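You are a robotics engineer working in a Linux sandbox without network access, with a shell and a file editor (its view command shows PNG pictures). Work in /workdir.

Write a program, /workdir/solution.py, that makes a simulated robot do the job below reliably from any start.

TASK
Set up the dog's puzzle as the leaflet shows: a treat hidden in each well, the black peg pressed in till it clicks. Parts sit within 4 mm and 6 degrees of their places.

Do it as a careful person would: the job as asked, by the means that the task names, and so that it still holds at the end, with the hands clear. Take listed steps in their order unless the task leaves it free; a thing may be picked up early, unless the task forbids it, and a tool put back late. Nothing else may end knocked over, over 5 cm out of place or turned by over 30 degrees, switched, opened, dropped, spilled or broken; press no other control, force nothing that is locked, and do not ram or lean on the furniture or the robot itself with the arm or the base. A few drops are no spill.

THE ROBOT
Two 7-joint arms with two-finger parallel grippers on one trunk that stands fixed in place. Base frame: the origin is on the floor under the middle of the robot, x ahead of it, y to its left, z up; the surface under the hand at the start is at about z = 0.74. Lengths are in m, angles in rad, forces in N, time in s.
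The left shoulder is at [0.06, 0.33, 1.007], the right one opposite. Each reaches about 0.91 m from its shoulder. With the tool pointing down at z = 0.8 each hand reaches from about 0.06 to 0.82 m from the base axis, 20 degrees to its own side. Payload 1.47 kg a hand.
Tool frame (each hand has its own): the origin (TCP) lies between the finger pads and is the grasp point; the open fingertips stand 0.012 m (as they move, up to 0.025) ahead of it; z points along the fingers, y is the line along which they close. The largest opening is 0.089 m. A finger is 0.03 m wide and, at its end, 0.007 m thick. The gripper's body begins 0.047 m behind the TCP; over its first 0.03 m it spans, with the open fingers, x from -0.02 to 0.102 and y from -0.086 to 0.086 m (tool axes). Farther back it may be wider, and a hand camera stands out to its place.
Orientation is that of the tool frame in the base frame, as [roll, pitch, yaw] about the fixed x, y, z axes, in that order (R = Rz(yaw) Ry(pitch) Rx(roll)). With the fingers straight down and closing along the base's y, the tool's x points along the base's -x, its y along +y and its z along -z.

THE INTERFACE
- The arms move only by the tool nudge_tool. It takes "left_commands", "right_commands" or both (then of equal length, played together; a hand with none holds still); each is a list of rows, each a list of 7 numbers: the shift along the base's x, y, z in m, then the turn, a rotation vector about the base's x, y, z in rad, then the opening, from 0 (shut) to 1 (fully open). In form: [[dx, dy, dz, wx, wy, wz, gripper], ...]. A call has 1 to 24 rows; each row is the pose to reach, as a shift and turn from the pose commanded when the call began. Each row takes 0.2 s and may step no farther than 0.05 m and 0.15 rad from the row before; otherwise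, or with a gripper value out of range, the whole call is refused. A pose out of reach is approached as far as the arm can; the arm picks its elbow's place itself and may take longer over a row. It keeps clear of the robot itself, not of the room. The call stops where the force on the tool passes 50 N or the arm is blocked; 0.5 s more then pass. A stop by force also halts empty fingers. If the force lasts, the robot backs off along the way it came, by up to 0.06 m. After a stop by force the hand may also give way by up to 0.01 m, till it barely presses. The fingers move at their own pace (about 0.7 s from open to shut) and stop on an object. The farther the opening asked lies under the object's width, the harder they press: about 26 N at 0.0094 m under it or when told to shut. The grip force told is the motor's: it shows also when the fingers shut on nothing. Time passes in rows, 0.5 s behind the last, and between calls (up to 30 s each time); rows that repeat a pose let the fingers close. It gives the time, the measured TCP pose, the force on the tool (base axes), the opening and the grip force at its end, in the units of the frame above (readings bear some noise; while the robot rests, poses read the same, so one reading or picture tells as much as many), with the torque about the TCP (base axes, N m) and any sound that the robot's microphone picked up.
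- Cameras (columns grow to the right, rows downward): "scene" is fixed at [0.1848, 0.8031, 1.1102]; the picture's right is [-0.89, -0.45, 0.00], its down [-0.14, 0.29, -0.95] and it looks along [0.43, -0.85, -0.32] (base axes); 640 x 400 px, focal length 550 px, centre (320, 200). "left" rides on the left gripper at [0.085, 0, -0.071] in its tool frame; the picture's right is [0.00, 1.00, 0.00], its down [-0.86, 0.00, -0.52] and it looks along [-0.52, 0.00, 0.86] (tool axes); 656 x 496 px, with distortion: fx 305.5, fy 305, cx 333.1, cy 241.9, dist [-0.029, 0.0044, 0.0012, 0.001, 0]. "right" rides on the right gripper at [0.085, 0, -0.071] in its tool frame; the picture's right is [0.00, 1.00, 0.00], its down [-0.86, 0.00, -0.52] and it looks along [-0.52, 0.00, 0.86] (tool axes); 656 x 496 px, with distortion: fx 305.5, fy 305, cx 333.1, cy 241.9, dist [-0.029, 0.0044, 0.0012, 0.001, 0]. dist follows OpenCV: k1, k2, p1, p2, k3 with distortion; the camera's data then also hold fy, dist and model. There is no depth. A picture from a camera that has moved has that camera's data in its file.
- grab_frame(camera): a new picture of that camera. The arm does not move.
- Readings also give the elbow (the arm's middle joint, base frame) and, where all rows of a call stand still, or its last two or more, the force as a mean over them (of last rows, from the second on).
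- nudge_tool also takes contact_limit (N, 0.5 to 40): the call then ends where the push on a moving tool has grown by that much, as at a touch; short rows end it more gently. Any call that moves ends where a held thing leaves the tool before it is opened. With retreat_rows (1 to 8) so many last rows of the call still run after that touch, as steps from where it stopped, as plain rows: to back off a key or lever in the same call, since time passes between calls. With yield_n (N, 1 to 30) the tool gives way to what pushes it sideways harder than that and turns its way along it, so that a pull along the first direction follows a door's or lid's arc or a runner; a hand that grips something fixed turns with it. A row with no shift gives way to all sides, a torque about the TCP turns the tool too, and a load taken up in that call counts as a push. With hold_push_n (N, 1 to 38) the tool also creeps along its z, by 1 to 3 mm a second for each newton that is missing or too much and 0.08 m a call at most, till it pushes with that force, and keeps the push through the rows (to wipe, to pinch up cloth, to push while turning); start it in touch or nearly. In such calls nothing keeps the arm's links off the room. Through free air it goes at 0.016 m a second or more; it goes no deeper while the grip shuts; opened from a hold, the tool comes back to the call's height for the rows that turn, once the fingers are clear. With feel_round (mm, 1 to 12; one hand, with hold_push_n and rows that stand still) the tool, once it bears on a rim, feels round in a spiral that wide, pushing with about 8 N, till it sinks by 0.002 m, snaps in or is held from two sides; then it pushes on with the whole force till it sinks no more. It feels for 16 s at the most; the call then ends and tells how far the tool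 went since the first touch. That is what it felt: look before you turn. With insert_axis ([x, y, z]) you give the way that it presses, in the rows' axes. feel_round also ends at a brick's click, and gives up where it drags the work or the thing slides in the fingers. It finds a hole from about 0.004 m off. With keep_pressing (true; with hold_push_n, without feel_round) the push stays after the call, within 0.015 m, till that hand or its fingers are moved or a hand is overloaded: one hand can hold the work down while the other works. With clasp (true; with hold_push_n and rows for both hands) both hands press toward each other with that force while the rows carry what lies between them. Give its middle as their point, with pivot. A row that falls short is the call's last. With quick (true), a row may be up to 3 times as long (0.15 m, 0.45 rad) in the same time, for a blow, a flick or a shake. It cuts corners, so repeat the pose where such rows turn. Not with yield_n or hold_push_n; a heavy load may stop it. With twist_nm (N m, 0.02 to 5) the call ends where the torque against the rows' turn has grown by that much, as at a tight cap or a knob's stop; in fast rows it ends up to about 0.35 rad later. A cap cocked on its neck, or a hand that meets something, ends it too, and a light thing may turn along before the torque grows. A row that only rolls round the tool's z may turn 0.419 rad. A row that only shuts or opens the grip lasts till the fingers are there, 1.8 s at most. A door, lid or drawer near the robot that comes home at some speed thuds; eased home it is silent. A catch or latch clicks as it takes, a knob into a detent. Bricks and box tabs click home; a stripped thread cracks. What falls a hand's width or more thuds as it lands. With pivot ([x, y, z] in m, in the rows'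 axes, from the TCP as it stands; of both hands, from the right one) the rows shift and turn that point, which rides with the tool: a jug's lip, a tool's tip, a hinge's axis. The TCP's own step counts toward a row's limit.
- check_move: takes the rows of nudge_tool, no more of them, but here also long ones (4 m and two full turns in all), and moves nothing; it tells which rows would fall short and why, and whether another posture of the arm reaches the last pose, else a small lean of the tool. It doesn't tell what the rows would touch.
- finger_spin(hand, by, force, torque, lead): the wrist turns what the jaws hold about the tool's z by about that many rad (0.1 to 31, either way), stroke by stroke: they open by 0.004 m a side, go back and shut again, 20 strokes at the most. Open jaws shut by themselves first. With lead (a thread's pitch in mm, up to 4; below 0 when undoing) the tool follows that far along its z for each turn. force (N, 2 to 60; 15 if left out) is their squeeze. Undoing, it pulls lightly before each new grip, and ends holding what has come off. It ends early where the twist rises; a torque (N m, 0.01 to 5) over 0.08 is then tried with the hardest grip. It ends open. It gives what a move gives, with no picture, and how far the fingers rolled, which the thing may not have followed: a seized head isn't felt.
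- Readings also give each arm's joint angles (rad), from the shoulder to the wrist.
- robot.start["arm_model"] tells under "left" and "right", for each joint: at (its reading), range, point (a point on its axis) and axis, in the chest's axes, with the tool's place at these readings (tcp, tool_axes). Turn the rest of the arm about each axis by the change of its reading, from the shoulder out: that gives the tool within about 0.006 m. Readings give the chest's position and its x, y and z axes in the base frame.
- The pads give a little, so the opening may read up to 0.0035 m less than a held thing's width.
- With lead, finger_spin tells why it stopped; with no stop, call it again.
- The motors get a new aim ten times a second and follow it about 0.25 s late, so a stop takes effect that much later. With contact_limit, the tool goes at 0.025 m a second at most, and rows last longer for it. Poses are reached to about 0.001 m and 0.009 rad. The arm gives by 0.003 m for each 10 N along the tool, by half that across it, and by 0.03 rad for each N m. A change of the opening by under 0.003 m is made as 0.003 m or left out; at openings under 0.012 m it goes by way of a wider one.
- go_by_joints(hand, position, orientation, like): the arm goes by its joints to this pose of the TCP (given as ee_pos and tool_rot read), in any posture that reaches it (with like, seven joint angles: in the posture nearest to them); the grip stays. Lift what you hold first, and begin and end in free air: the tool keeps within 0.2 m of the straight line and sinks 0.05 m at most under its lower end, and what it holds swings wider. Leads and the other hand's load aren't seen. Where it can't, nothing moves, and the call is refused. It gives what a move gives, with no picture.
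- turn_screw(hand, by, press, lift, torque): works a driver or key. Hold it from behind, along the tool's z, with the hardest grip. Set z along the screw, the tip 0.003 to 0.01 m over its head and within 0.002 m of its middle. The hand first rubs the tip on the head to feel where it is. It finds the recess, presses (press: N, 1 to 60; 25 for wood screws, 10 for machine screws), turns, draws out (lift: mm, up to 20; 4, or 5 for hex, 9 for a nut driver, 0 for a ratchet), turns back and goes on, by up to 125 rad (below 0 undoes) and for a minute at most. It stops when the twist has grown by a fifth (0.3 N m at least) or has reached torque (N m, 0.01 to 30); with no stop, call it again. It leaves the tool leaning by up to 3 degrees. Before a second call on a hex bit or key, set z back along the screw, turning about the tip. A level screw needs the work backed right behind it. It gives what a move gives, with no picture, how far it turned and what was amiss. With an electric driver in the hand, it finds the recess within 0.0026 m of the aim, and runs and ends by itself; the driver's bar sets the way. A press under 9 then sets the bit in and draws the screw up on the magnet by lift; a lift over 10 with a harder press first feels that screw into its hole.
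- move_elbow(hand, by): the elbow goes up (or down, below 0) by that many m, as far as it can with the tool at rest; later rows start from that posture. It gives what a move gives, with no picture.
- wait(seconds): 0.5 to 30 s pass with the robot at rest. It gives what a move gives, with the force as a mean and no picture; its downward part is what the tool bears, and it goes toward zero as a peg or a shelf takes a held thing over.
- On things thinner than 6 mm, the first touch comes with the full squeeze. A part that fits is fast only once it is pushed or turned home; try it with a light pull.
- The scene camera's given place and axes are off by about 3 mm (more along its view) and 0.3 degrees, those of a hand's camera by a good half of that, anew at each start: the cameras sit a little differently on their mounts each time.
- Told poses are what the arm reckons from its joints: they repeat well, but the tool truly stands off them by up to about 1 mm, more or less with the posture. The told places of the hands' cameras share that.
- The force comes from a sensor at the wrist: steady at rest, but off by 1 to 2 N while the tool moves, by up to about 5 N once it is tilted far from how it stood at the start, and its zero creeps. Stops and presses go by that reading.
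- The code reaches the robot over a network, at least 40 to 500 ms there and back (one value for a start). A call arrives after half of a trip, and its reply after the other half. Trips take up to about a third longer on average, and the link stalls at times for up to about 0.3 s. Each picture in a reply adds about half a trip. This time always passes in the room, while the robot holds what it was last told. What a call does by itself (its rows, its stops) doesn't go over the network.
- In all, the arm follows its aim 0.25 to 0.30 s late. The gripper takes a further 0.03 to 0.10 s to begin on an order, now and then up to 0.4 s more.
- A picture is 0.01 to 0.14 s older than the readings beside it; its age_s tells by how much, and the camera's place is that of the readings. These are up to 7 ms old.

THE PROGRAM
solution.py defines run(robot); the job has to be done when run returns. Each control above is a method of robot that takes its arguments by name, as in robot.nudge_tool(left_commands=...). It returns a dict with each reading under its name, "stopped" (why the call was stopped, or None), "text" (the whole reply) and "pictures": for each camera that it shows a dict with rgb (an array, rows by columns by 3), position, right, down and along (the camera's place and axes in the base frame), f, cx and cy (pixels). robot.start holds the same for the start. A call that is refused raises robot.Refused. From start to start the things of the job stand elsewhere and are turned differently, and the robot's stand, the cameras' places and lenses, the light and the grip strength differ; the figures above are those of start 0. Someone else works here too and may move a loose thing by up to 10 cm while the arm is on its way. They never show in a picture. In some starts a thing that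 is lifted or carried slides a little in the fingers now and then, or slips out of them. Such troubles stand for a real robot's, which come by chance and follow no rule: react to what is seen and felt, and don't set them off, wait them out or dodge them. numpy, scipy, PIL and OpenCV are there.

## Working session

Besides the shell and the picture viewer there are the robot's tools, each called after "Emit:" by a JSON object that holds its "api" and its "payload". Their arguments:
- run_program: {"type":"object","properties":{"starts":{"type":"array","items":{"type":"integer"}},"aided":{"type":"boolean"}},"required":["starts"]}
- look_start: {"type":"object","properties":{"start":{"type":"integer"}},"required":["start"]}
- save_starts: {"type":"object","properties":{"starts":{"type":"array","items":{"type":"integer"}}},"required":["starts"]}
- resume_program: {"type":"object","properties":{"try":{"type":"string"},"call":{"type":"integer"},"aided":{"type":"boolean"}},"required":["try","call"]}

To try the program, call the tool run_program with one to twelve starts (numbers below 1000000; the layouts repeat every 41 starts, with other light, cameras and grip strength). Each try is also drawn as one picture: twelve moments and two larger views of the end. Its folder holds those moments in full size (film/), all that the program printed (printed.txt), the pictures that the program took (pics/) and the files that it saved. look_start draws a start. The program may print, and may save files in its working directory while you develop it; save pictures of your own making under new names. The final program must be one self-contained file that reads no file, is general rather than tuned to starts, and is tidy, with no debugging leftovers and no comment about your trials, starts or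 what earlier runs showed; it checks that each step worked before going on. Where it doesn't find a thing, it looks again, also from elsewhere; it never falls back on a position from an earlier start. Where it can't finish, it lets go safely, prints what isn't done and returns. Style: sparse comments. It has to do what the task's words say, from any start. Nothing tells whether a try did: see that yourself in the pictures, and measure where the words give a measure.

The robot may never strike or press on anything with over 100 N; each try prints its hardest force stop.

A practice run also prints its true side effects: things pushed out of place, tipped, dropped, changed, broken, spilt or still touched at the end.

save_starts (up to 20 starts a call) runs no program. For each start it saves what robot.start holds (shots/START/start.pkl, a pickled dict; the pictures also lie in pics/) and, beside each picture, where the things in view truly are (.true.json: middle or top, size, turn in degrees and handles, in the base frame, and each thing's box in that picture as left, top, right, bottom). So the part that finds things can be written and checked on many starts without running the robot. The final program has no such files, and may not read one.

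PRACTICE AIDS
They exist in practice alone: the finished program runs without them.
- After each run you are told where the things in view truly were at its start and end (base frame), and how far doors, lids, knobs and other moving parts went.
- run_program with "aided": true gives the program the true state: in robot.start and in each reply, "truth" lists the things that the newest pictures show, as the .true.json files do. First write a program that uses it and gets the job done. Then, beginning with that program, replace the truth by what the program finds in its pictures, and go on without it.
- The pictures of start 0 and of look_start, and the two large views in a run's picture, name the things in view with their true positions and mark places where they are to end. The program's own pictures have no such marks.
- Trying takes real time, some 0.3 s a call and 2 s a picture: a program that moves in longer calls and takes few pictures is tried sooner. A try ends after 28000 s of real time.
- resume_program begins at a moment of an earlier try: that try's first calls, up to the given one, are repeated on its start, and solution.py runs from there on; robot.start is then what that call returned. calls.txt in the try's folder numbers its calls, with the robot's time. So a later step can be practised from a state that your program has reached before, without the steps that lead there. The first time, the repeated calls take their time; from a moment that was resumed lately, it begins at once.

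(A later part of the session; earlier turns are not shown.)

View /workdir/view/a.png

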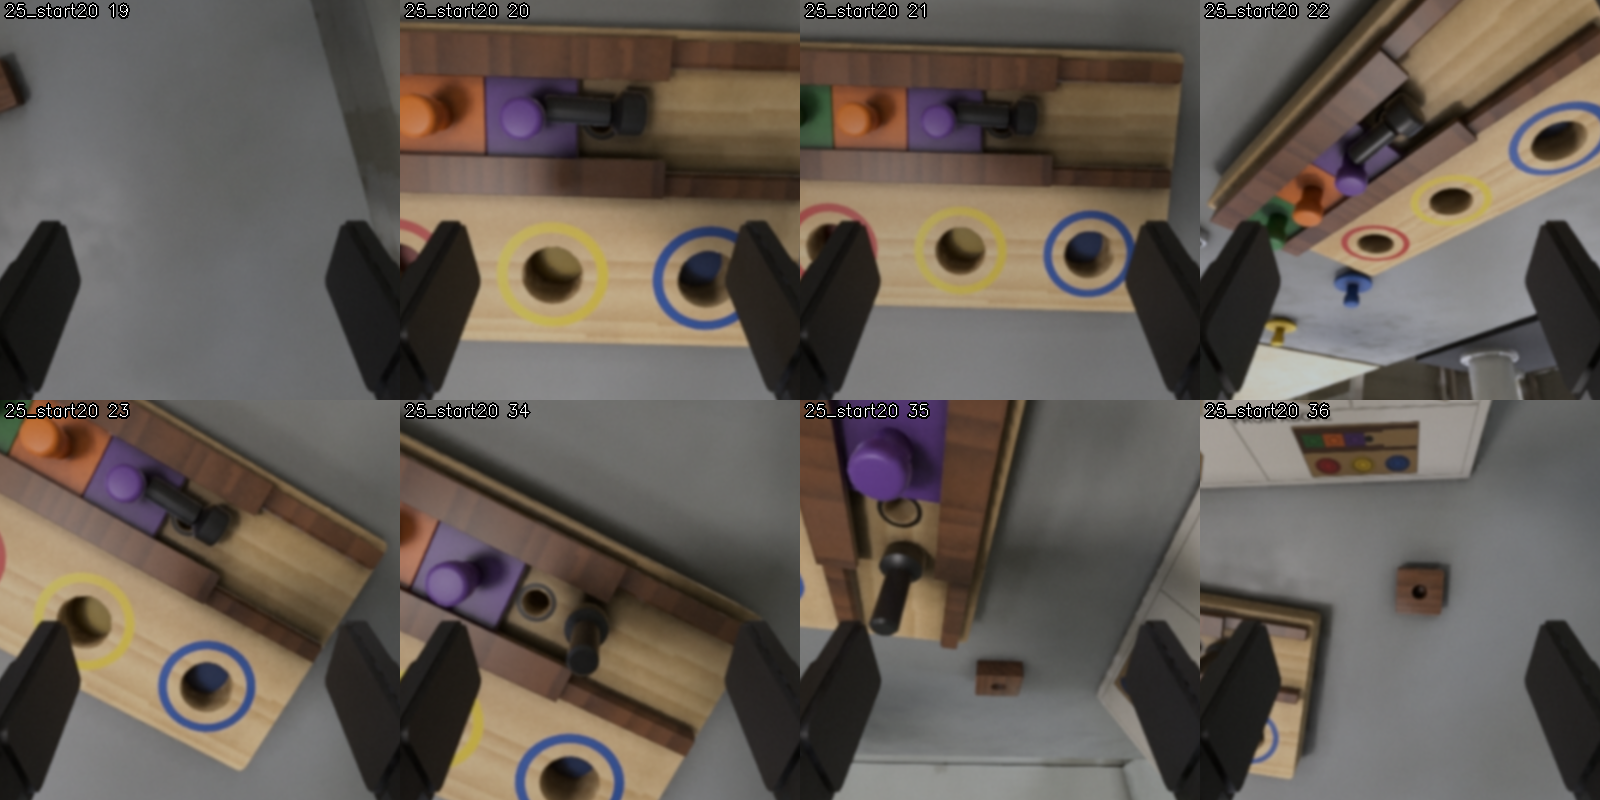

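```bash
cd /workdir; ls; wc -l src/*; cat src/h_job.py
```

```text
old
pics
runs
shots
solution.py
src
start0
tools
view
  170 src/a_model.py
  201 src/b_vision.py
  186 src/c_search.py
  230 src/d_arm.py
  132 src/e_places.py
  223 src/f_scene.py
  149 src/g_motion.py
  480 src/h_job.py
  131 src/z_dev.py
 1902 total


# ---------------------------------------------------------------- looking round

LOOKOUTS = [(0.45, 0.22), (0.78, 0.22), (0.78, -0.3), (0.45, -0.35), (0.55, -0.05), (0.4, 0.42), (0.6, -0.52)]


class Seeker(Mover):
    def __init__(self, robot):
        super().__init__(robot)
        self.filled = set()
        self.views = [arm.look(robot.start) for arm in self.arms]
        self.leaflet.T = spot_leaflet(self.views)
        self.board.T = max(map(spot_board, self.views), key=lambda pair: pair[0])[1]

    def lookouts(self, first=()):
        for point, distance in [*first, *(((x, y, TABLE_Z), 0.36) for x, y in LOOKOUTS)]:
            try:
                yield self.view_of(self.by_nearness(np.array(point))[0], point, distance)
            except Trouble:
                continue

    def handiest(self, point):
        """The arm that is at work near the point, or else the nearer one."""
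        busy = [arm for arm in self.arms if norm(point - arm.pose[:3]) < 0.2 and self.setbacks < 2]
        return (busy + self.by_nearness(point))[0]

    def survey(self):
        views = list(self.views)
        for arm in self.arms:
            self.park(arm)
        self.find_board()
        for arm in (self.right, self.left):
            self.calibrate(arm)
        for view, arm in zip(views, self.arms):
            view.remount(arm.mount)
            self.note(view)
        for view in self.lookouts():
            views.append(view)
            self.note(view)
            sure = all(thing.score > SURE[thing.kind] + 0.1 for thing in self.parts + [self.block])
            if sure and len(self.treats) >= len(WELLS):
                break
        T = spot_leaflet(views)
        if T is not None:
            self.leaflet.T = fit(self.leaflet, T, views, (0.02, 0.02, 0, 0, 0, 0.05))[0]
        self.dish = [treat.centre for treat in self.treats]

    def find_board(self):
        if not any(map(self.seek_board, self.lookouts([] if self.board.T is None else [(self.board.centre, 0.33)]))):
            raise Trouble("the board was not found")

    def calibrate(self, arm):
        views = [self.view_of(arm, self.point((0, 0), FLOOR), 0.23, turn, slant)
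                 for turn, slant in ((-1.5, 0), (0, 0.6), (0, 0), (1.5, 0))]
        mount, match = calibrate(self.board, views)
        if match < 0.55:
            raise Trouble("the board could not be measured")
        arm.mount = mount
        self.check_board(views[2])

    def locate(self, thing):
        """Finds a thing that has been moved or has fallen, however it lies."""
        first = [] if thing.T is None else [(np.r_[thing.centre[:2], TABLE_Z + 0.02], d) for d in (0.24, 0.36)]
        self.riding.pop(thing, None)
        thing.T = None
        for view in self.lookouts(first):
            clear = view.without(self.solids(self.board) + self.lookalikes(thing))
            points = [there[:3, 3] for level in (0, FLOOR) for there, _ in glimpses(thing, clear, level, 0.008)
                      if self.over_board(there[:3, 3]) == bool(level)]
            if thing.kind == "lid" and self.lid_shows(view, thing):
                points.append(self.point(ROUND_WELLS[thing.colour], FLOOR))
            for point in sorted(points, key=lambda p: norm(p - view.T[:3, 3]))[:3]:
                if self.examine(thing, point + 0.012 * UP):
                    return
        raise Trouble("the %s was not found" % thing.name)

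    def examine(self, thing, point):
        """Measures a thing from above and from two sides; tells whether it is there."""
        arm = self.handiest(point)
        views = [self.view_of(arm, point, 0.2, *way) for way in ((-1.3, 0.65), (0, 0), (1.3, 0.65))]
        return self.measure(thing, point, views)

    def check_well(self, colour):
        point = self.point(WELLS[colour], FLOOR)
        view = self.view_of(self.handiest(point), point, 0.17)
        self.check_board(view)
        if self.holds_treat(view, colour):
            self.filled.add(colour)
        return colour in self.filled

    def unaccounted(self):
        return len(self.treats) + len(self.filled) < len(WELLS)

    def empty_wells(self, p, within):
        away = {c: norm(self.point(at, FLOOR)[:2] - p[:2]) for c, at in WELLS.items() if c not in self.filled}
        return [colour for colour in sorted(away, key=away.get) if away[colour] < within]

    def count_treats(self):
        """Looks for the treats that are not accounted for: in the wells, on the board and on the table."""
        lost = [treat for treat in self.treats if treat.missing]
        for treat in lost:
            self.treats.remove(treat)
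            self.riding.pop(treat, None)
        for treat in lost:
            for colour in self.empty_wells(treat.centre, 0.15):
                if self.unaccounted():
                    self.check_well(colour)
        if not self.unaccounted():
            return
        spots = [np.r_[treat.centre[:2], TABLE_Z + 0.03] for treat in lost]
        spots += [self.point(at, FLOOR) for at in ((-90, -30), (0, 100), (90, -30))]
        views = []
        for view in self.lookouts([(point, 0.24) for point in spots]):
            views.append(view)
            self.note(view)
            if self.unaccounted() and len(views) == len(spots):
                self.note_stray(views[-3:])
            if not self.unaccounted():
                return
        for colour in self.empty_wells(self.board.centre, 0.2):
            self.check_well(colour)
        for treat in lost:
            if self.unaccounted():      # let go right over a well and seen nowhere else
                self.filled.update(self.empty_wells(treat.centre, 0.012))


# ---------------------------------------------------------------- taking and setting down

# How far over its place, in mm, a thing is just clear of the board.
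CLEAR = {"treat": 9, "slider": 13, "lid": 11, "peg": 13}


def holds(arm, thing):
    return arm.opening > max(arm.width + 0.0018, ((thing.grip or GRIPS[thing.kind])[1] - 7) * MM)


class Handler(Seeker):
    def take(self, arm, thing, path, grasp):
        """Closes the fingers on the thing."""
        _, width, opening, _ = grip_of(thing)
        self.park(arm.other)
        arm.width = opening
        arm.move(path, 0.04)
        view = self.look(arm)
        if thing in self.riding:
            self.check_board(view)
        if not self.sight(thing, view):
            raise Trouble("the %s is not where it was" % thing.name)
        self.note(view, thing)
        poses = grasps(thing, self.heights(thing), grasp[3])
        poses[:, 3] = grasp[3] + wrap(poses[:, 3] - grasp[3])
        change = norm((poses - grasp) / (0.02, 0.02, 0.02, 0.5, 0.12, 0.1))
        if not len(poses) or change.min() > 1:
            raise Trouble("the %s has shifted" % thing.name)
        grasp = poses[change.argmin()]
        arm.move([raised(grasp, 0.045), raised(grasp, 0.022)], 0.015)
        arm.follow([grasp], 0.004, contact_limit=4)
        thing.missing = True
        if norm(arm.pose[:3] - grasp[:3]) > (0.004 if thing.kind == "treat" else 0.003):    # on the dish's rim
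            raise Trouble("the fingers did not get down to the %s" % thing.name)
        arm.grip(GENTLE if thing.kind == "treat" else 0)
        if not holds(arm, thing) or arm.opening > width + (0.008 if thing.kind == "treat" else 0.0025):
            raise Trouble("the fingers did not close on the %s" % thing.name)
        held = inverse(arm.tool) @ thing.T
        if thing.kind == "treat":
            held = held @ frame(w=UP * wrap(np.arctan2(-held[1, 0], held[1, 1]), PI / 2))
        arm.load, arm.held, thing.missing = thing, frame((0, -grip_point(thing, held)[1], 0)) @ held, False
        self.riding.pop(thing, None)

    def carry(self, arm, path, step=0.03, **options):
        """Moves with a load; tells whether the tool got to the end."""
        arrived = arm.follow(path, step, **options)
        thing = arm.load
        thing.T = arm.tool @ arm.held
        if not arrived:
            arm.grip(arm.width)
        if not holds(arm, thing):
            arm.load, thing.missing = None, True
            raise Trouble("the %s slipped out of the fingers" % thing.name)
        return arrived

    def release(self, arm):
        thing, arm.load = arm.load, None
        self.record(thing, arm.tool @ arm.held)
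        arm.grip(arm.opening + 0.007)
        arm.rise(0.06)

    def hover(self, arm, places):
        """Carries the load over the handiest of the places and measures both; returns the place and the tool's goal."""
        thing = arm.load
        for _ in range(2):
            _, _, place, path = self.delivery(arm, thing, places, [(0, arm.pose, arm.q, arm.held)], self.heights(thing))
            if place is None:
                raise Trouble("there is no way to bring the %s" % thing.name)
            if not self.carry(arm, [*path[:CROSSING.stop], raised(path[-1], (CLEAR[thing.kind] + 22) * MM)]):
                raise Trouble("the %s hand was held up" % arm.side)
            view = self.look(arm)
            self.sight_load(arm, view)
            if not place.board or self.track_board(view):
                return place, place.tools(thing, arm.held, path[-1][3])
            self.carry(arm, [raised(arm.pose, 0.16)])
            if not self.seek_board(self.look(arm)):
                break
        raise Trouble("the board is not where it was")

    def set_down(self, arm, places):
        thing = arm.load
        place, goal = self.hover(arm, places)
        clear = CLEAR[thing.kind] * MM if place.board else 0.008
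        for attempt in range(1 if thing.kind == "peg" else 3):      # a miss may have turned the peg in the fingers
            self.carry(arm, [raised(goal, arm.pose[2] - goal[2]), raised(goal, clear)], 0.01)
            self.carry(arm, [raised(goal, 0 if place.board else -0.001)], 0.002, contact_limit=4)
            tight = thing.kind in ("peg", "lid") or (thing.kind == "slider" and attempt)
            if place.board and tight and arm.pose[2] - goal[2] > 0.003:
                arm.push(8, 3, feel_round=4)
                self.carry(arm, [raised(arm.pose, max(goal[2] - arm.pose[2], 0))], 0.003)
            if arm.pose[2] - goal[2] < (0.003 if place.board else 0.007):
                return self.release(arm)
            self.carry(arm, [raised(arm.pose, goal[2] + clear + 0.02 - arm.pose[2])], 0.005)
            view = self.look(arm)
            self.sight_load(arm, view)
            if place.board:
                self.check_board(view)
            goal = place.tools(thing, arm.held, goal[3])
        raise Trouble("the %s would not go down" % thing.name)

    def bring(self, thing, place):
        """Brings a thing to a place, by way of the table where one grasp won't do; returns the arm."""
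        for _ in range(3):
            if thing.T is None or thing.missing:
                self.locate(thing)
            places, thing.grip = [place], None
            cost, arm, path, grasp = self.plan(thing, places)
            if cost > 6:
                stages = self.stages(thing, place)
                for thing.grip in (None, BY_SHAFT, BY_ENDS) if thing.kind == "peg" and arm is None else (None,):
                    staged = self.plan(thing, [stage for stage in stages if stage.cost < cost - 1])
                    if staged[0] < cost:
                        places, (cost, arm, path, grasp) = stages, staged
                        break
            if arm is None:
                if thing is self.peg and thing in self.riding and abs(self.offset(thing, PEG_DROP)[1]) < 0.025:
                    self.draw_out(thing)
                break
            self.take(arm, thing, path, grasp)
            if not self.carry(arm, [raised(arm.pose, 0.03)], 0.005, contact_limit=8):
                self.release(arm)
                break
            if thing.kind == "peg":
                self.sight_load(arm, self.look(arm))
            self.set_down(arm, places)
            if places[0] is place:
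                return arm
            thing.missing = lean(thing.T) > 0.1 and thing.kind != "peg"
        thing.missing = True
        raise Trouble("there is no way to bring the %s" % thing.name)

    def touch(self, arm, top):
        """Lays the shut fingers on a point."""
        ends = np.array([(0, 0, 0, yaw, tilt, 0) for yaw in np.arange(12) * PI / 6 for tilt in TILTS[:5]])
        tip = np.c_[-0.013 * (ends[:, 4] > 0), 0 * ends[:, 4], 0 * ends[:, 4] + fingertip(0)]
        ends[:, :3] = top + 0.018 * UP - (tool_axes(ends) @ tip[..., None])[..., 0]
        self.park(arm.other)
        arm.width = 0
        self.go(arm, ends, 6 * ends[:, 4])
        arm.follow([raised(arm.pose, -0.031)], 0.003, contact_limit=3)

    def draw_out(self, peg):
        """Draws a peg that lies between the channel's lips to the bay, where there is room for the fingers."""
        arm, way = self.handiest(peg.centre), self.board.T[:3, 0]
        height, width = MM * np.array(GRIPS["peg"][:2])
        self.touch(arm, apply(peg.T, height * UP) + width / 2 * UP)
        way = way * (way @ (self.point(BAY, FLOOR) - peg.centre))
        arm.follow([arm.pose + np.r_[way, 0, 0, 0]], 0.004, hold_push_n=3, insert_axis=[0, 0, -1])
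        arm.aim = arm.tool
        arm.rise(0.06)

    def back_off(self):
        """Sets down what is held and lifts the hands clear."""
        for arm in self.arms:
            thing = arm.load
            if thing:
                leans = (PEG_LEAN, 1.1, 0.8, 0.5) if thing.kind == "peg" else (0,)
                try:
                    self.set_down(arm, [Place(frame(at) @ leaning(k * PI / 4, by), cost=-3 * (by - leans[0]))
                                        for at in self.free_spots(thing, arm) for by in leans
                                        for k in range(8 if by else 1)])
                except Trouble:
                    if arm.load:
                        arm.follow([raised(arm.pose, TABLE_Z - arm.pose[2])], 0.003, contact_limit=4)
                        self.release(arm)
                thing.missing = True
            if arm.pose[2] < TABLE_Z + 0.11:
                if arm.width < arm.opening - 0.003:
                    arm.grip(arm.opening + 0.008)
                arm.rise(TABLE_Z + 0.12 - arm.pose[2])


# ---------------------------------------------------------------- the leaflet's steps

class Job(Handler):
    def __init__(self, robot):
        super().__init__(robot)
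        self.locked, self.covered = False, set()

    def fill(self, wells):
        """Drops a treat into one of the wells, the farthest first so that none is carried over a full one."""
        self.count_treats()
        empty = [colour for colour in wells if colour not in self.filled]
        if not empty:
            return
        if not self.treats:
            raise Trouble("there is no treat left")
        treat = min(self.treats, key=lambda treat: (treat not in self.riding, norm(treat.centre - self.board.centre)))
        if treat not in self.riding and all(norm(treat.centre - p) > 0.006 for p in self.dish):
            treat.missing = not self.examine(treat, treat.centre)
            if treat.missing:
                raise Trouble("a treat is not where it was")
        colour = max(empty, key=lambda colour: norm(self.point(WELLS[colour], FLOOR) - treat.centre))
        self.bring(treat, Place(TREAT_DROPS[colour], self.board, PI / 2))
        treat.missing = True
        if not self.check_well(colour):
            raise Trouble("no treat shows in the %s well" % colour)
        self.treats.remove(treat)
        self.riding.pop(treat)

    def entered(self, slider):
        return not slider.missing and slider in self.riding and in_channel(self.riding[slider])

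    def slide(self, slider):
        home = SLIDER_HOMES[slider.colour]
        for _ in range(5):
            if slider.T is None or slider.missing:
                self.locate(slider)
            if not self.entered(slider):
                self.bring(slider, Place(on_board(BAY, FLOOR), self.board, PI))
            elif abs(self.offset(slider, home)[0]) > 0.002:
                self.shift(slider, home)
            else:
                return
        raise Trouble("the %s is not in its place" % slider.name)

    def shift(self, slider, home):
        """Moves a slider along the channel by its knob."""
        heights, way = self.heights(slider), -self.offset(slider, home)[0] * self.board.T[:3, 0]
        for arm in sorted(self.arms, key=lambda arm: arm is not self.handiest(slider.centre)):
            poses, cost, paths, _ = self.approaches(arm, slider, heights, way)
            if np.isfinite(cost).any():
                break
        else:
            raise Trouble("there is no way to shift the %s" % slider.name)
        self.take(arm, slider, paths[cost.argmin()], poses[cost.argmin()])
        slider.T = arm.tool @ arm.held
        way = np.r_[self.board.T[:2, :2] @ -self.offset(slider, home)[:2], 0.0005, 0, 0, 0]
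        for part in line(arm.pose, arm.pose + way, 3)[0]:
            if not self.carry(arm, [part], 0.005, contact_limit=6):
                break
        self.release(arm)
        view = self.view_of(arm, slider.centre, 0.16)
        self.check_board(view)
        if not self.sight(slider, view):
            raise Trouble("the %s does not show in the channel" % slider.name)

    def peg_in_hole(self):
        """Looks straight down for the peg's round head over the hole."""
        point = self.point(PEG_HOLE, PEG_LOOSE + PEG_LENGTH)
        view = self.view_of(self.handiest(point), point, 0.15)
        self.check_board(view)
        loose = self.board.T @ on_board(PEG_HOLE, PEG_LOOSE)
        score, T = best_fit(self.peg, [loose], [self.isolate(self.peg, view, loose)], LEVEL, (10, 6, 4, 3))
        if score < 0.55 or norm(T[:2, 3] - loose[:2, 3]) > 0.004:
            return False
        self.record(self.peg, loose)
        return True

    def lock(self):
        near = self.peg.T is not None and norm(self.peg.centre[:2] - self.point(PEG_HOLE, 0)[:2]) < 0.04
        if not (near and self.peg_in_hole()):
            self.peg.missing |= near
            self.bring(self.peg, Place(PEG_DROP, self.board))
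            if not self.peg_in_hole():
                raise Trouble("the peg is not in its hole")
        self.press(self.handiest(self.peg.centre))

    def press(self, arm):
        """Presses the peg home with the shut fingers."""
        top = self.point(PEG_HOLE, PEG_LOOSE + PEG_LENGTH)
        self.touch(arm, top)

        def standing():
            """How far the peg, felt by the fingers, stands above its home."""
            return apply(arm.tool, hand_points(0)[0])[:, 2].min() - top[2] + (PEG_LOOSE - PEG_HOME) * MM

        if standing() > (FLOOR - PEG_HOME - 3) * MM:
            self.peg.T = None
            raise Trouble("the peg stands beside its hole")
        heard = False
        for force in (14, 26, 34, 38):
            if standing() > 0.003:
                heard |= arm.push(force, 8, yield_n=2)
        if standing() > 0.003:
            arm.follow([raised(arm.pose, -0.014)], 0.001, yield_n=2)
        left = standing()
        arm.rise(0.06)
        if not (abs(left) < 0.0025 or (heard and abs(left) < 0.004)):
            raise Trouble("the peg did not click in")
        self.record(self.peg, self.board.T @ on_board(PEG_HOLE, PEG_HOME))
        self.locked = True

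    def cover(self, lid):
        view = self.look(self.bring(lid, Place(LID_HOMES[lid.colour], self.board)))
        self.check_board(view)
        self.record(lid, self.board.T @ LID_HOMES[lid.colour])
        if not self.lid_shows(view, lid):
            lid.missing = True
            raise Trouble("the %s does not sit in its ring" % lid.name)
        self.covered.add(lid)

    def inspect(self):
        """Looks the lids over once more; the peg keeps the sliders where they are."""
        for lid in self.lids.values():
            view = self.view_of(self.handiest(lid.centre), lid.centre, 0.2)
            self.check_board(view)
            if not self.lid_shows(view, lid):
                lid.missing = True
                self.covered.discard(lid)

    def insist(self, step, *args):
        for self.setbacks in range(8):
            try:
                if self.board.missing:
                    self.find_board()
                return step(*args)
            except (Trouble, self.robot.Refused) as trouble:
                print("Trying again:", trouble)
                self.back_off()
        raise Trouble("too many setbacks")

    def undone(self):
        """The steps still to do, in the leaflet's order."""
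        steps = []
        if not self.filled >= set(CHANNEL_WELLS):
            steps.append(("treats in the channel", self.fill, CHANNEL_WELLS))
        for slider in self.sliders.values():
            if not self.entered(slider) or abs(self.offset(slider, SLIDER_HOMES[slider.colour])[0]) > 0.003:
                steps.append((slider.name, self.slide, slider))
        if not self.locked:
            steps.append(("peg", self.lock))
        if not self.filled >= set(ROUND_WELLS):
            steps.append(("treats in the ringed wells", self.fill, ROUND_WELLS))
        for lid in self.lids.values():
            if lid not in self.covered:
                steps.append((lid.name, self.cover, lid))
        return steps

    def work(self):
        self.insist(self.survey)
        for _ in range(24):
            if not self.undone():
                self.insist(self.inspect)
            if not self.undone():
                return
            self.insist(*self.undone()[0][1:])


def run(robot):
    job = Job(robot)
    try:
        job.work()
    except Exception as trouble:
        print("Stopped:", trouble)
    for arm in job.arms:
        try:
            job.back_off()
            job.park(arm)
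        except (Trouble, robot.Refused) as trouble:
            print("The %s hand stays where it is:" % arm.side, trouble)
    left = [step[0] for step in job.undone()]
    print("Not done: " + ", ".join(left) if left else "The puzzle is set up.")
```

```bash
cd /workdir; cat src/g_motion.py src/f_scene.py src/z_dev.py
```

```text
# ---------------------------------------------------------------- getting about

class Mover(Scene):
    def __init__(self, robot):
        super().__init__()
        self.robot = robot
        self.left, self.right = self.arms = Arm(robot, "left"), Arm(robot, "right")
        self.left.other, self.right.other = self.right, self.left
        self.random, self.setbacks = np.random.default_rng(0), 0

    def by_nearness(self, point):
        return sorted(self.arms, key=lambda arm: norm(point - arm.shoulder))

    def route(self, arm, ends, height, heights, opening, q=None, start=None, then=None, loads=None):
        """Rehearses crossings to the ends and the paths that follow them; returns costs, paths and joints."""
        direct = cruise(arm.pose if start is None else start, ends, height)
        q = np.broadcast_to(arm.q if q is None else q, (len(direct), 7))
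        paths = variants(direct, arm.shoulder)
        whole = paths if then is None else np.concatenate([paths, np.concatenate([then] * 3)], 1)
        loads = np.zeros((len(direct), 1, 3)) if loads is None else loads
        cost, q = arm.rehearse(np.concatenate([q] * 3), whole, heights, opening, np.concatenate([loads] * 3))
        best = cost.reshape(3, -1).argmin(0) * len(direct) + np.arange(len(direct))
        # After a setback, other ways than the cheapest get their turn.
        variety = 0.4 * min(max(self.setbacks - 1, 0), 3) * self.random.random(len(best))
        return cost[best] + variety, paths[best], q[best]

    def go(self, arm, ends, extra=0.0):
        """Takes the empty hand to the cheapest of the ends."""
        ends, heights = arm.unwound(ends), self.heights()
        cost, paths, _ = self.route(arm, ends, TABLE_Z + 0.12, heights, arm.width)
        if not np.isfinite(cost).any():
            raise Trouble("the %s hand found no way" % arm.side)
        berth = heights.berth(ends[:, None, :3] + np.vstack(hand_points(arm.width)) @ tool_axes(ends).swapaxes(1, 2))
        best = (cost + extra + 10 * (berth < 0.03)).argmin()
        arm.move(paths[best], 0.04)
        if abs(arm.q[2]) > 0.45 and berth[best] > 0.08:
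            arm.swing_to(arm.pose)

    def park(self, arm):
        aside = np.array([0.36, 0.46 * np.sign(arm.shoulder[1]), 1.0])
        if norm(arm.pose[:3] - aside) > 0.01:
            try:
                self.go(arm, [(*aside, yaw, 0, 0) for yaw in np.linspace(-1.5, 1.5, 7)])
            except Trouble:
                arm.rise(max(aside[2] - arm.pose[2], 0))
                arm.swing_to(np.r_[aside, 0, 0, 0])
            arm.parked_q = arm.q
        if norm(arm.pose[:3] - aside) > 0.01:
            raise Trouble("the %s hand could not get out of the way" % arm.side)

    def view_of(self, arm, point, distance, turn=None, slant=0.0):
        """A picture of the point, about so far slanted from above and so turned from the arm's outward direction."""
        self.park(arm.other)
        outward = heading(np.array(point) - arm.shoulder)
        turns, insistence = np.r_[np.linspace(-2, 2, 9), turn or 0], 0.2 if turn is None else 3
        ends = np.array([(0, 0, 0, outward + by, tilt, 0) for by in turns for tilt in (-0.25, 0, 0.2, 0.4, 0.6, 0.8)])
        angle = CAMERA_PITCH - 0.13
        sight = tool_axes(ends) @ (-np.sin(angle), 0, np.cos(angle))
        ends[:, :3] = point - distance * sight - tool_axes(ends) @ CAMERA
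        blocked = self.heights().gap(point - np.linspace(0.025, 0.1, 16)[:, None] * sight[:, None]) < 0
        arm.width = arm.widest
        astray = insistence * abs(ends[:, 3] - outward - turns[-1])
        self.go(arm, ends, 3 * abs(ends[:, 4] + slant - angle) + 3 * blocked + astray)
        return self.look(arm)

    def approaches(self, arm, thing, heights, shift=None):
        """Grasps, with the cost, path and joints of getting over each and of lifting or shifting from there."""
        poses = arm.unwound(grasps(thing, heights))
        if not len(poses):
            return poses, np.zeros(0), None, None
        overs = raised(poses, 0.05)
        ends = poses if shift is None else poses + np.r_[shift, 0, 0, 0]
        then = np.concatenate([line(overs, poses, 4), line(poses, ends, 1 if shift is None else 8),
                               line(ends, raised(ends, 0.05), 1)], 1)
        cost, paths, joints = self.route(arm, overs, TABLE_Z + 0.11, heights, grip_of(thing)[2], then=then)
        return poses, cost + abs(poses[:, 4:]) @ (1.5, 6), paths, joints

    def delivery(self, arm, thing, places, starts, heights):
        """The cheapest way on from one of the starts, each (cost, pose, joints, held): cost, index, place and path."""
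        steep = 3 * (thing.kind == "peg")       # seen from above, its head hides its shaft
        ways = sorted(((start[0] + place.cost + 1.5 * abs(end[4]) + steep * (end[4] > 0.6), i, place, end)
                       for i, start in enumerate(starts) for place in places
                       for end in arm.unwound(place.tools(thing, start[3])) if -0.75 < end[4] < 1.0),
                      key=lambda way: way[0])
        best = (np.inf, None, None, None)
        for first in range(0, len(ways), 200):
            cost, index, owners, ends = map(np.array, zip(*ways[first:first + 200]))
            if cost[0] + 0.8 >= best[0]:
                break
            _, poses, joints, helds = map(np.array, zip(*(starts[i] for i in index)))
            low = [lowest(thing, held, way).min() for held, way in zip(helds, line(poses, ends, 4))]
            loads = np.array([apply(held, thing.points[::5]) for held in helds])
            more, paths, _ = self.route(arm, ends, TABLE_Z + CARRY - np.array(low), heights,
                                        grip_of(thing)[1] + 0.006, joints, poses, loads=loads)
            k = (cost + more).argmin()
            if cost[k] + more[k] < best[0]:
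                best = (cost[k] + more[k], index[k], owners[k], paths[k])
        return best

    def plan(self, thing, places, arms=None):
        """The best way to bring the thing to one of the places: cost, arm, path to the thing and grasp."""
        heights, best = self.heights(thing), (np.inf, None, None, None)
        for arm in arms or self.by_nearness(thing.centre):
            if best[0] < 3:
                break
            poses, cost, paths, joints = self.approaches(arm, thing, heights)
            usable = np.flatnonzero(np.isfinite(cost))
            starts = [(cost[k], paths[k, -1], joints[k], inverse(tool_frame(poses[k])) @ thing.T) for k in usable]
            total, i, _, _ = self.delivery(arm, thing, places, starts, heights)
            if total < best[0]:
                best = (total, arm, paths[usable[i]], poses[usable[i]])
        return best

    def free_spots(self, thing, arm):
        """Clear places on the table, handiest for the arm first."""
        heights, ring = self.heights(thing), lathe((0, 0), (25, 0), (50, 0), (70, 0), sides=16)
        spots = np.array([(x, y, TABLE_Z) for x in np.arange(0.3, 0.8, 0.03) for y in np.arange(-0.54, 0.5, 0.03)])
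        clear = heights.gap(spots[:, None] + ring, True) > -0.001
        for point in self.dish:
            clear &= norm(spots[:, :2] - point[:2]) > 0.11
        spots = spots[clear]
        handy = norm(spots[:, :2] - arm.shoulder[:2] * (1, 0.8) - (0.47, 0))
        chosen = []
        for spot_at in spots[np.argsort(handy)]:
            if all(norm(spot_at - other) > 0.1 for other in chosen):
                chosen.append(spot_at)
        return chosen[:3]

    def stages(self, thing, place):
        """Places on the table from which the thing can be brought to its place, at the cost of that."""
        was, stages = thing.T, []
        around = np.arange(12) * PI / 6
        # Let go at a slant, a tipped part falls back on its foot; failing that, it is laid where there is room.
        slants = {0.75: 0, 0.95: 0.7, 2.1: 6} if tipped(thing) else {}
        for arm in self.by_nearness(thing.centre):
            for spot_at in self.free_spots(thing, arm):
                for turn in [leaning(yaw, PEG_LEAN) for yaw in around] if thing.kind == "peg" else [np.eye(4)]:
                    thing.T = frame(spot_at - MM * UP) @ resting(thing, turn)       # a little low, for a margin
                    there_already = norm(thing.T[:3, 3] - was[:3, 3]) < 0.01
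                    cost = np.inf if there_already else self.plan(thing, [place], [arm])[0]
                    stages.append(Place(thing.T, cost=cost))
                    stages += [Place(thing.T @ leaning(yaw, by), cost=cost + slants[by])
                               for by in slants for yaw in around]
                thing.T = was
                if thing.kind == "peg" and min(stage.cost for stage in stages) < 5:
                    return stages
        return stages


# ---------------------------------------------------------------- what is where

SURE = {"treat": 0.4, "slider": 0.45, "lid": 0.5, "peg": 0.3, "block": 0.5}
# How far a thing may shift and turn in the fingers, along and about the tool's axes.
PLAY = {"slider": (0.003, 0.001, 0.003, 0.03, 0.04, 0.03), "lid": (0.003, 0.001, 0.003, 0.03, 0.04, 0.03),
        "peg": (0.0015, 0.0007, 0.0015, 0.02, 0.015, 0.02)}


def new_treat():
    return Thing("treat", "treat", "brown")


def in_channel(pose):
    """Whether a slider at this pose on the board lies in the channel, which then sets its height and turn."""
    x, y, z = pose[:3, 3] / MM
    square = lean(pose) < 0.1 and abs(wrap(heading(pose[:3, 0]), PI)) < 0.2
    return z < FLOOR + 6 and (abs(y - CHANNEL_Y) < 12 if x < 65 else square and abs(y - CHANNEL_Y) < 6)


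class Scene:
    def __init__(self):
        self.board = Thing("board", "board", "timber")
        self.leaflet = Thing("leaflet", "leaflet", "paper")
        self.block = Thing("peg block", "block", "brown")
        self.peg = Thing("peg", "peg", "black")
        self.sliders = {c: Thing(c + " slider", "slider", c) for c in CHANNEL_WELLS}
        self.lids = {c: Thing(c + " lid", "lid", c) for c in ROUND_WELLS}
        self.parts = [*self.sliders.values(), *self.lids.values(), self.peg]
        self.treats, self.dish = [], []
        self.riding = {}        # what lies on the board, with its pose there

    def things(self, *but):
        every = [self.board, self.leaflet, self.block, *self.parts, *self.treats]
        return [thing for thing in every if thing.T is not None and thing not in but]

    def heights(self, *but):
        return Heights(self.things(*but))

    def solids(self, *but):
        return [piece for thing in self.things(*but) for piece in thing.solid()]

    def look(self, arm):
        view = arm.look()
        if self.board.T is not None:
            view.wood = view.mask(self.board.solid())
        return view

    def point(self, at, z):
        return apply(self.board.T, MM * np.array([*at, z]))

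    def over_board(self, p):
        return (abs(apply(inverse(self.board.T), p)[:2]) < (0.15, 0.095)).all()

    def lookalikes(self, thing):
        """The pieces of other things that have this one's colour."""
        if thing.kind == "lid":
            return [apply(self.board.T, piece) for piece in ring_pieces(ROUND_WELLS[thing.colour])]
        return self.solids(thing, self.leaflet, *self.parts) if thing.kind == "treat" else []

    def isolate(self, thing, view, T):
        """The picture without the things that may hide part of this one or be taken for it."""
        eye, middle = view.T[:3, 3], apply(T, thing.middle)
        pieces = [piece for piece in self.solids(thing, self.board, self.leaflet)
                  if norm(piece.mean(0) - eye) < norm(middle - eye)]
        if self.over_board(middle) and lean(T) < 0.1 and T[2, 3] < TABLE_Z + (FLOOR + 4) * MM:
            pieces += [apply(self.board.T, rail) for rail in RAILS]
        return view.without(pieces + self.lookalikes(thing))

    def record(self, thing, T):
        thing.T, thing.missing = T, False
        self.riding.pop(thing, None)
        if self.over_board(thing.centre):
            pose = inverse(self.board.T) @ T
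            if thing.kind == "slider" and in_channel(pose):
                pose = on_board((pose[0, 3] / MM, CHANNEL_Y), FLOOR)
            self.riding[thing], thing.T = pose, self.board.T @ pose

    def set_board(self, T):
        self.board.T = T
        for thing, pose in self.riding.items():
            thing.T = T @ pose

    def track_board(self, view):
        view = view.without(self.solids(self.board, self.leaflet))
        spread = (0.004, 0.004, 0.0007, 0.001, 0.001, 0.02)
        T = fit(self.board, levelled(self.board.T), [view], spread, (10, 6, 3, 3))[0]
        moved = norm(T[:2, 3] - self.board.T[:2, 3]) > 0.002
        self.board.missing = support(self.board, T, view) < (0.42 if moved else 0.25)
        if not self.board.missing:
            self.set_board(T)
        return not self.board.missing

    def seek_board(self, view):
        score, T = spot_board(view)
        if score > 0.6:
            self.set_board(T)
        return score > 0.6 and self.track_board(view)

    def check_board(self, view):
        if not self.track_board(view):
            raise Trouble("the board is not where it was")

    def note(self, view, but=None):
        """Records the loose things that the picture shows on the table."""
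        table = view.without(self.solids(self.block, *self.parts, *self.treats))
        for thing in self.parts + [self.block]:
            if thing in self.riding or thing is but:
                continue
            for score, T in spot(thing, table)[:1]:
                moved = thing.T is not None and 0.01 < norm(apply(T, thing.middle) - thing.centre) < 0.13
                if score > thing.score or (moved and score > SURE[thing.kind] + 0.15):
                    thing.score, thing.T = score, T
        table = view.without(self.solids(*self.treats))
        for treat in [treat for treat in self.treats if treat is not but and treat not in self.riding]:
            if in_sight(treat, treat.T, table) == 1 and overlap(treat, treat.T, [table]) < 0.1:
                self.treats.remove(treat)
        for score, T in spot(new_treat(), table):
            same = [treat for treat in self.treats if norm(treat.T[:2, 3] - T[:2, 3]) < 0.018]
            if not same and score > 0.5:
                same = [new_treat()]
                self.treats += same
            if same and score > same[0].score:
                same[0].score, same[0].T = score, T

    def note_stray(self, views):
        """Records a treat on the board, where only its shape and height tell it from the wood."""
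        ground, best = Heights([self.board, *self.riding]), (0.1, None)
        others = self.solids(self.board, *self.parts)
        browns = [cv2.blur(view.colour("brown") * ~view.without(others).hidden, (11, 11)) for view in views]
        for level in (FLOOR, 39, 46):
            top = self.board.T @ on_board((0, 0), level + TREAT_HEIGHT)
            scores, yaws, (places, *_) = zip(*(squares(view, top, (150, 95)) for view in views))
            P = apply(top, places)
            scores = np.array(scores) * [v.sample(brown, v.project(P)) > 0.7 for v, brown in zip(views, browns)]
            agreed = np.median(scores, 0) * (abs(ground.under(P) + TREAT_HEIGHT * MM - top[2, 3]) < 0.008)
            i, j = np.unravel_index(agreed.argmax(), agreed.shape)
            if agreed[i, j] > best[0]:
                yaw = yaws[scores[:, i, j].argmax()][i, j]
                best = (agreed[i, j], top @ frame(places[i, j] - TREAT_HEIGHT * MM * UP, UP * yaw))
        if best[1] is not None:
            self.treats.append(new_treat())
            self.record(self.treats[-1], best[1])

    def holds_treat(self, view, colour):
        plane = self.board.T @ on_board(WELLS[colour], WELL_FLOOR + TREAT_HEIGHT)
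        scores, _, places = squares(view, plane, (7, 7))
        return scores[norm(places) < 0.0072].max() > 0.19

    def lid_shows(self, view, lid):
        """Whether the lid's colour fills its place and nothing but its ring around that."""
        solid, at = lid.solid(self.board.T @ LID_HOMES[lid.colour]), ROUND_WELLS[lid.colour]
        shown = ~view.without(self.solids(lid, self.board, self.leaflet)).hidden
        inside = view.mask(solid) & shown
        ring, around = (apply(self.board.T, lathe((r, FLOOR), at=at)) for r in (34, 50))
        beside = view.mask([around]) & ~view.mask(solid + [ring], 4) & shown
        colour = view.colour(lid.colour)
        return colour[inside].sum() - 3 * colour[beside].sum() > 0.6 * inside.sum() > 100

    def sight(self, thing, view):
        """Measures a thing that should show in the picture; tells whether it does."""
        if thing.kind == "treat" and thing in self.riding:
            top = frame(UP * TREAT_HEIGHT * MM)
            scores, yaws, places = squares(view, thing.T @ top, (8, 8))
            k = np.unravel_index(scores.argmax(), scores.shape)
            seen, T = scores[k] > 0.1, thing.T @ frame(places[k], UP * yaws[k])
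        else:
            about = frame(thing.centre)
            turn = 0 if thing in self.riding else {"slider": PI / 2, "peg": PI, "treat": PI / 4}.get(thing.kind, 0)
            starts = [about @ frame(w=UP * by) @ inverse(about) @ thing.T for by in {0, turn}]
            if thing.kind == "peg":     # its shadow may pass for its outline
                starts = [frame(by * np.cross(UP, T[:3, 2])) @ T for T in starts for by in (0, -0.004, 0.004)]
            score, T = best_fit(thing, starts, [self.isolate(thing, view, thing.T)], FLAT, (12, 8, 5, 3, 3))
            seen = score > SURE[thing.kind]
        if seen:
            self.record(thing, T)
        thing.missing = not seen
        return seen

    def measure(self, thing, near, views):
        """Measures a thing that lies near a point, however it is turned; tells whether it is there."""
        starts = carve(thing, [view.without(self.lookalikes(thing)) for view in views], near)
        middle, reaches = apply(starts[0], thing.middle), (16, 12, 8, 5, 3, 3)
        below = frame((*middle[:2], Heights([self.board]).under(middle)))
        clear = [self.isolate(thing, view, starts[0]) for view in views]
        under_lips = [self.isolate(thing, view, below) for view in views] if thing.kind == "slider" else clear
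        score, level = best_fit(thing, [below] + [below @ T for T in resting_poses(thing)], under_lips, LEVEL, reaches)
        better, askew = best_fit(thing, starts + [level], clear, LOOSE, reaches[1:])
        on_bare_table = apply(askew, thing.points)[:, 2].min() < TABLE_Z + 0.002 and score > 0.6
        score, T = (better, askew) if better > score + (0.25 if on_bare_table else 0.08) else (score, level)
        if thing.kind == "treat":       # a cube, so any face may be its top
            turns = Rotation.create_group("O").as_rotvec()
            T = min((T @ frame(thing.middle, w) @ frame(-thing.middle) for w in turns), key=lean)
        if score > SURE[thing.kind]:
            self.record(thing, T)
            thing.score = 1.0
        return score > SURE[thing.kind]

    def sight_load(self, arm, view):
        """Measures how the held thing sits in the fingers."""
        thing = arm.load
        if thing.kind not in PLAY:
            return
        about = view.tool @ frame(grip_point(thing, arm.held))
        looks, swings, others = thing, (), self.lookalikes(thing)
        if thing.kind == "peg":         # it mirrors the wood's colour, and a knob in shadow is as dark
            looks, swings = Thing("peg", "peg", "dark"), (-0.65, -0.5, -0.35, -0.2, 0.2, 0.35, 0.5, 0.65)
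            others = [piece for part in self.sliders.values() if part in self.riding for piece in part.solid()[1:]]
        view, rest = view.without(others), inverse(about) @ view.tool @ arm.held
        fits = [fit(looks, about @ frame(w=(0, by, 0)) @ rest, [view], PLAY[thing.kind], (14, 10, 6, 4, 3, 2), about)
                for by in (0, *swings)]
        best = np.argmax([share + 0.16 * (k == 0) for k, (_, share) in enumerate(fits)])
        T, share = fits[best]
        if share > 0.45:
            arm.held = inverse(view.tool) @ T
        thing.T = arm.tool @ arm.held
        if best:
            raise Trouble("the %s has swung round in the fingers" % thing.name)

    def offset(self, thing, home):
        """A thing's shift from a pose on the board, in the board's axes."""
        return (inverse(self.board.T @ home) @ thing.T)[:3, 3]


# ======== dev tail
import time as _time, sys as _sys, pickle as _pickle
np.set_printoptions(precision=2, suppress=True, linewidth=220)
_looks = []
_log = open('log.txt', 'w')
import builtins as _b
def _p(*a): _b.print(*a, file=_log, flush=True)
def print(*a): _p(*a); _b.print('#%d' % _spy.n, *a)
_DROP = None
class _Spy:
    def __init__(s, r):
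        s.r, s.start, s.Refused, s.n, s.truth, s.t, s.k = r, r.start, r.Refused, 0, r.start.get('truth'), 0, 0
        s.drops, s.rng = 0, np.random.default_rng(int(sum(p['rgb'].sum() for p in r.start.get('pictures', {}).values())))
    def __getattr__(s, name):
        def call(**k):
            f = _sys._getframe(1); chain = []
            while f and len(chain) < 2:
                n = f.f_code.co_name
                if not n.startswith(('<', '_')) and n not in ('nudge', 'follow', 'move', 'look', 'carry', 'go', 'lookouts', 'push'): chain.append(n)
                f = f.f_back
            s.n += 1; chain = '<'.join(chain)
            key = [a for a in k if a.endswith('commands')]
            arm = key and _job and getattr(_job, key[0].split('_')[0])
            if _DROP and arm and arm.load and chain.startswith('hover<set_down') and len(k[key[0]]) > 5 and _spy.drops < _DROP[1] and s.rng.random() < _DROP[0].get(arm.load.kind, 0):
                rows = k[key[0]]; cut = int(len(rows) * s.rng.uniform(*_DROP[2])); rows = [list(r) for r in rows[:cut + 2]]; s.drops += 1
                for r in rows[cut:]: r[6] = (arm.opening + 0.02) / arm.widest
                s.r.nudge_tool(**{key[0]: rows}); s.r.nudge_tool(**{key[0]: [[0, 0, 0, 0, 0, 0, rows[-1][6]]] * 2}); s.n += 2
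                o = s.r.nudge_tool(**{key[0]: [[0] * 6 + [arm.width / arm.widest]] * 2}); o['stopped'] = 'DEV DROP ' + arm.load.name
            else: o = getattr(s.r, name)(**k)
            if o.get('truth'): s.truth = o['truth']
            side = k.get('hand') or k.get('camera') or ('left' if 'left_commands' in k else 'right')
            opts = {a: b for a, b in k.items() if not a.endswith('commands') and a not in ('position', 'orientation', 'like')}
            if name == 'grab_frame': s.k += 1; s.chain = chain; _p('#%d LOOK %d %s %s' % (s.n, s.k, side, chain))
            else:
                extra = {a: b for a, b in o.items() if not a.startswith(('left', 'right', 'chest', 'stopped in')) and a not in ('text', 'pictures', 'time', 'truth') and b}
                if 'stopped' in extra: extra['stopped'] = extra['stopped'].split('; the commanded')[0]
                _p('#%d t%.0f %s %s' % (s.n, o['time'], side[0], chain), opts or '', np.array(o[side + '_ee_pos']) * 1000, 'F', o[side + '_force'], 'op %.1f/%.0f' % (o[side + '_opening'] * 1000, o[side + '_grip_force']), extra or '', np.array(o[side + '_joint angles']) if name != 'nudge_tool' or extra or abs(o[side + '_joint angles'][2]) > .45 else '')
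            return o
        return call
_NAMES = {'board': 'puzzle board', 'treat': 'dog treat', 'peg': 'locking peg'}
def _cmp(thing, T=None):
    T = thing.T if T is None else T
    if T is None: return 'None'
    c = apply(T, thing.middle)
    out = '%s %s yaw %.1f lean %.1f' % (thing.name, c * 1000, np.degrees(heading(T[:3, 0])), np.degrees(lean(T)))
    ts = [t for t in (_spy.truth or []) if t['name'] == _NAMES.get(thing.name, thing.name)]
    if ts:
        t = min(ts, key=lambda t: norm(c - t['centre']))
        out += ' | err %s yaw %s tilt %s' % ((c - t['centre']) * 1000, t['yaw'], t['tilt'])
    return out
def _after(name, show):
    f = getattr(Job, name)
    def _g(self, *a, **k):
        global _job; _job = self
        try: r = f(self, *a, **k)
        except Trouble: _p('   ', name, 'FAILED', _last, _best); raise
        text = show(self, r, *a)
        if text: _p('   ', name, text)
        return r
    setattr(Job, name, _g)
_fit, _best_fit, _look, _last, _best, _job = fit, best_fit, Arm.look, '', '', None
def fit(thing, *a, **k):
    global _last
    r = _fit(thing, *a, **k); _last = '(%.2f)' % r[1]; return r
def best_fit(*a, **k):
    global _best
    r = _best_fit(*a, **k); _best = '[%.2f]' % r[0]; return r
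def _l(arm, reply=None):
    v = _look(arm, reply)
    if reply is None:
        _looks.append(dict(side=arm.side, tool=arm.tool, opening=arm.opening, mount=arm.mount, grey=arm.grey, truth=_spy.truth, chain=_spy.chain, n=_spy.n,
                           things=[(t.name, t.T) for t in _job.things()] if _job else [], load=arm.load and arm.load.name, held=arm.held))
    return v
Arm.look = _l
_after('sight', lambda J, r, thing, *a: '%s %s %s' % (r, _best, _cmp(thing)))
_after('holds_treat', lambda J, r, v, c: '%s %s %s' % (r, c, _sq))
_after('note_stray', lambda J, r, v: '%s %s' % (_sq, [_cmp(t) for t in J.treats if t in J.riding]))
_after('count_treats', lambda J, r: '%s %d' % (sorted(J.filled), len(J.treats)))
_squares, _support, _sq, _sup = squares, support, '', ''
def squares(*a):
    global _sq
    r = _squares(*a); _sq = '<%.2f>' % r[0].max(); return r
def support(*a):
    global _sup
    r = _support(*a); _sup = '{%.2f}' % r; return r
_after('sight_load', lambda J, r, arm, view: '%s grip %s axis %s %s' % (_last, grip_point(arm.load, arm.held) * 1000, arm.held[:3, 2], _cmp(arm.load)))
_after('track_board', lambda J, r, *a: '%s %s %s' % (_last, _sup, _cmp(J.board)))
_after('examine', lambda J, r, thing, T: '%s %s %s' % (r, _best, _cmp(thing)))
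_after('lid_shows', lambda J, r, v, lid: '%s %s' % (r, _cmp(lid)))
_after('peg_in_hole', lambda J, r: '%s %s %s' % (r, _best, _cmp(J.peg)))
_after('calibrate', lambda J, r, arm: str(arm.mount * 1000))
_after('park', lambda J, r, arm: '')
_after('survey', lambda J, r: '\n      '.join(['%.2f ' % t.score + _cmp(t) for t in J.things()]))
_after('plan', lambda J, r, thing, places, arms=None: '' if arms else '%s %s cost %.2f %s' % (r[1] and r[1].side, thing.name, r[0], r[3]))
_after('stages', lambda J, r, *a: str(np.sort([s.cost for s in r])[:12]))
_run = run
def run(robot):
    global _spy
    _spy = _Spy(robot); t0 = _time.time()
    try: _run(_spy)
    finally:
        _pickle.dump(_looks, open('looks.pkl', 'wb'))
        print('real %.0f cpu %.0f' % (_time.time() - t0, _time.process_time()))
_plan, _forced = Job.plan, []
def _fp(J, thing, places, arms=None):
    want = BY_ENDS
    if _FORCE and thing.kind == 'peg' and not arms and not _forced and int(J.robot.start['pictures']['scene']['rgb'].sum()) % 2:
        if thing.grip is not want: return (np.inf, None, None, None)
        _forced.append(1); print('FORCED', want)
    return _plan(J, thing, places, arms)
Job.plan = _fp
_FORCE = False
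_RESUME = True
if _RESUME:
    _init, _ainit, _survey = Seeker.__init__, Arm.__init__, Job.survey
    def _ai(s, robot, side):
        _ainit(s, robot, side); s.widest = 0.0888
    def _si(s, robot):
        _p('keys', list(robot.start), list(robot.start.get('pictures', {})))
        robot.start = dict(robot.start)
        robot.start['pictures'] = {c: robot.r.grab_frame(camera=c)['pictures'][c] for c in ('left', 'right')}
        _init(s, robot)
        for a in s.arms: a.grey = None
    def _sv(s):
        _survey(s)
        s.filled |= set(CHANNEL_WELLS)
        for c, t in s.sliders.items(): s.record(t, s.board.T @ SLIDER_HOMES[c])
        s.peg.T = s.board.T @ PEG_DROP; s.peg.missing = True
    Arm.__init__, Seeker.__init__, Job.survey = _ai, _si, _sv
```

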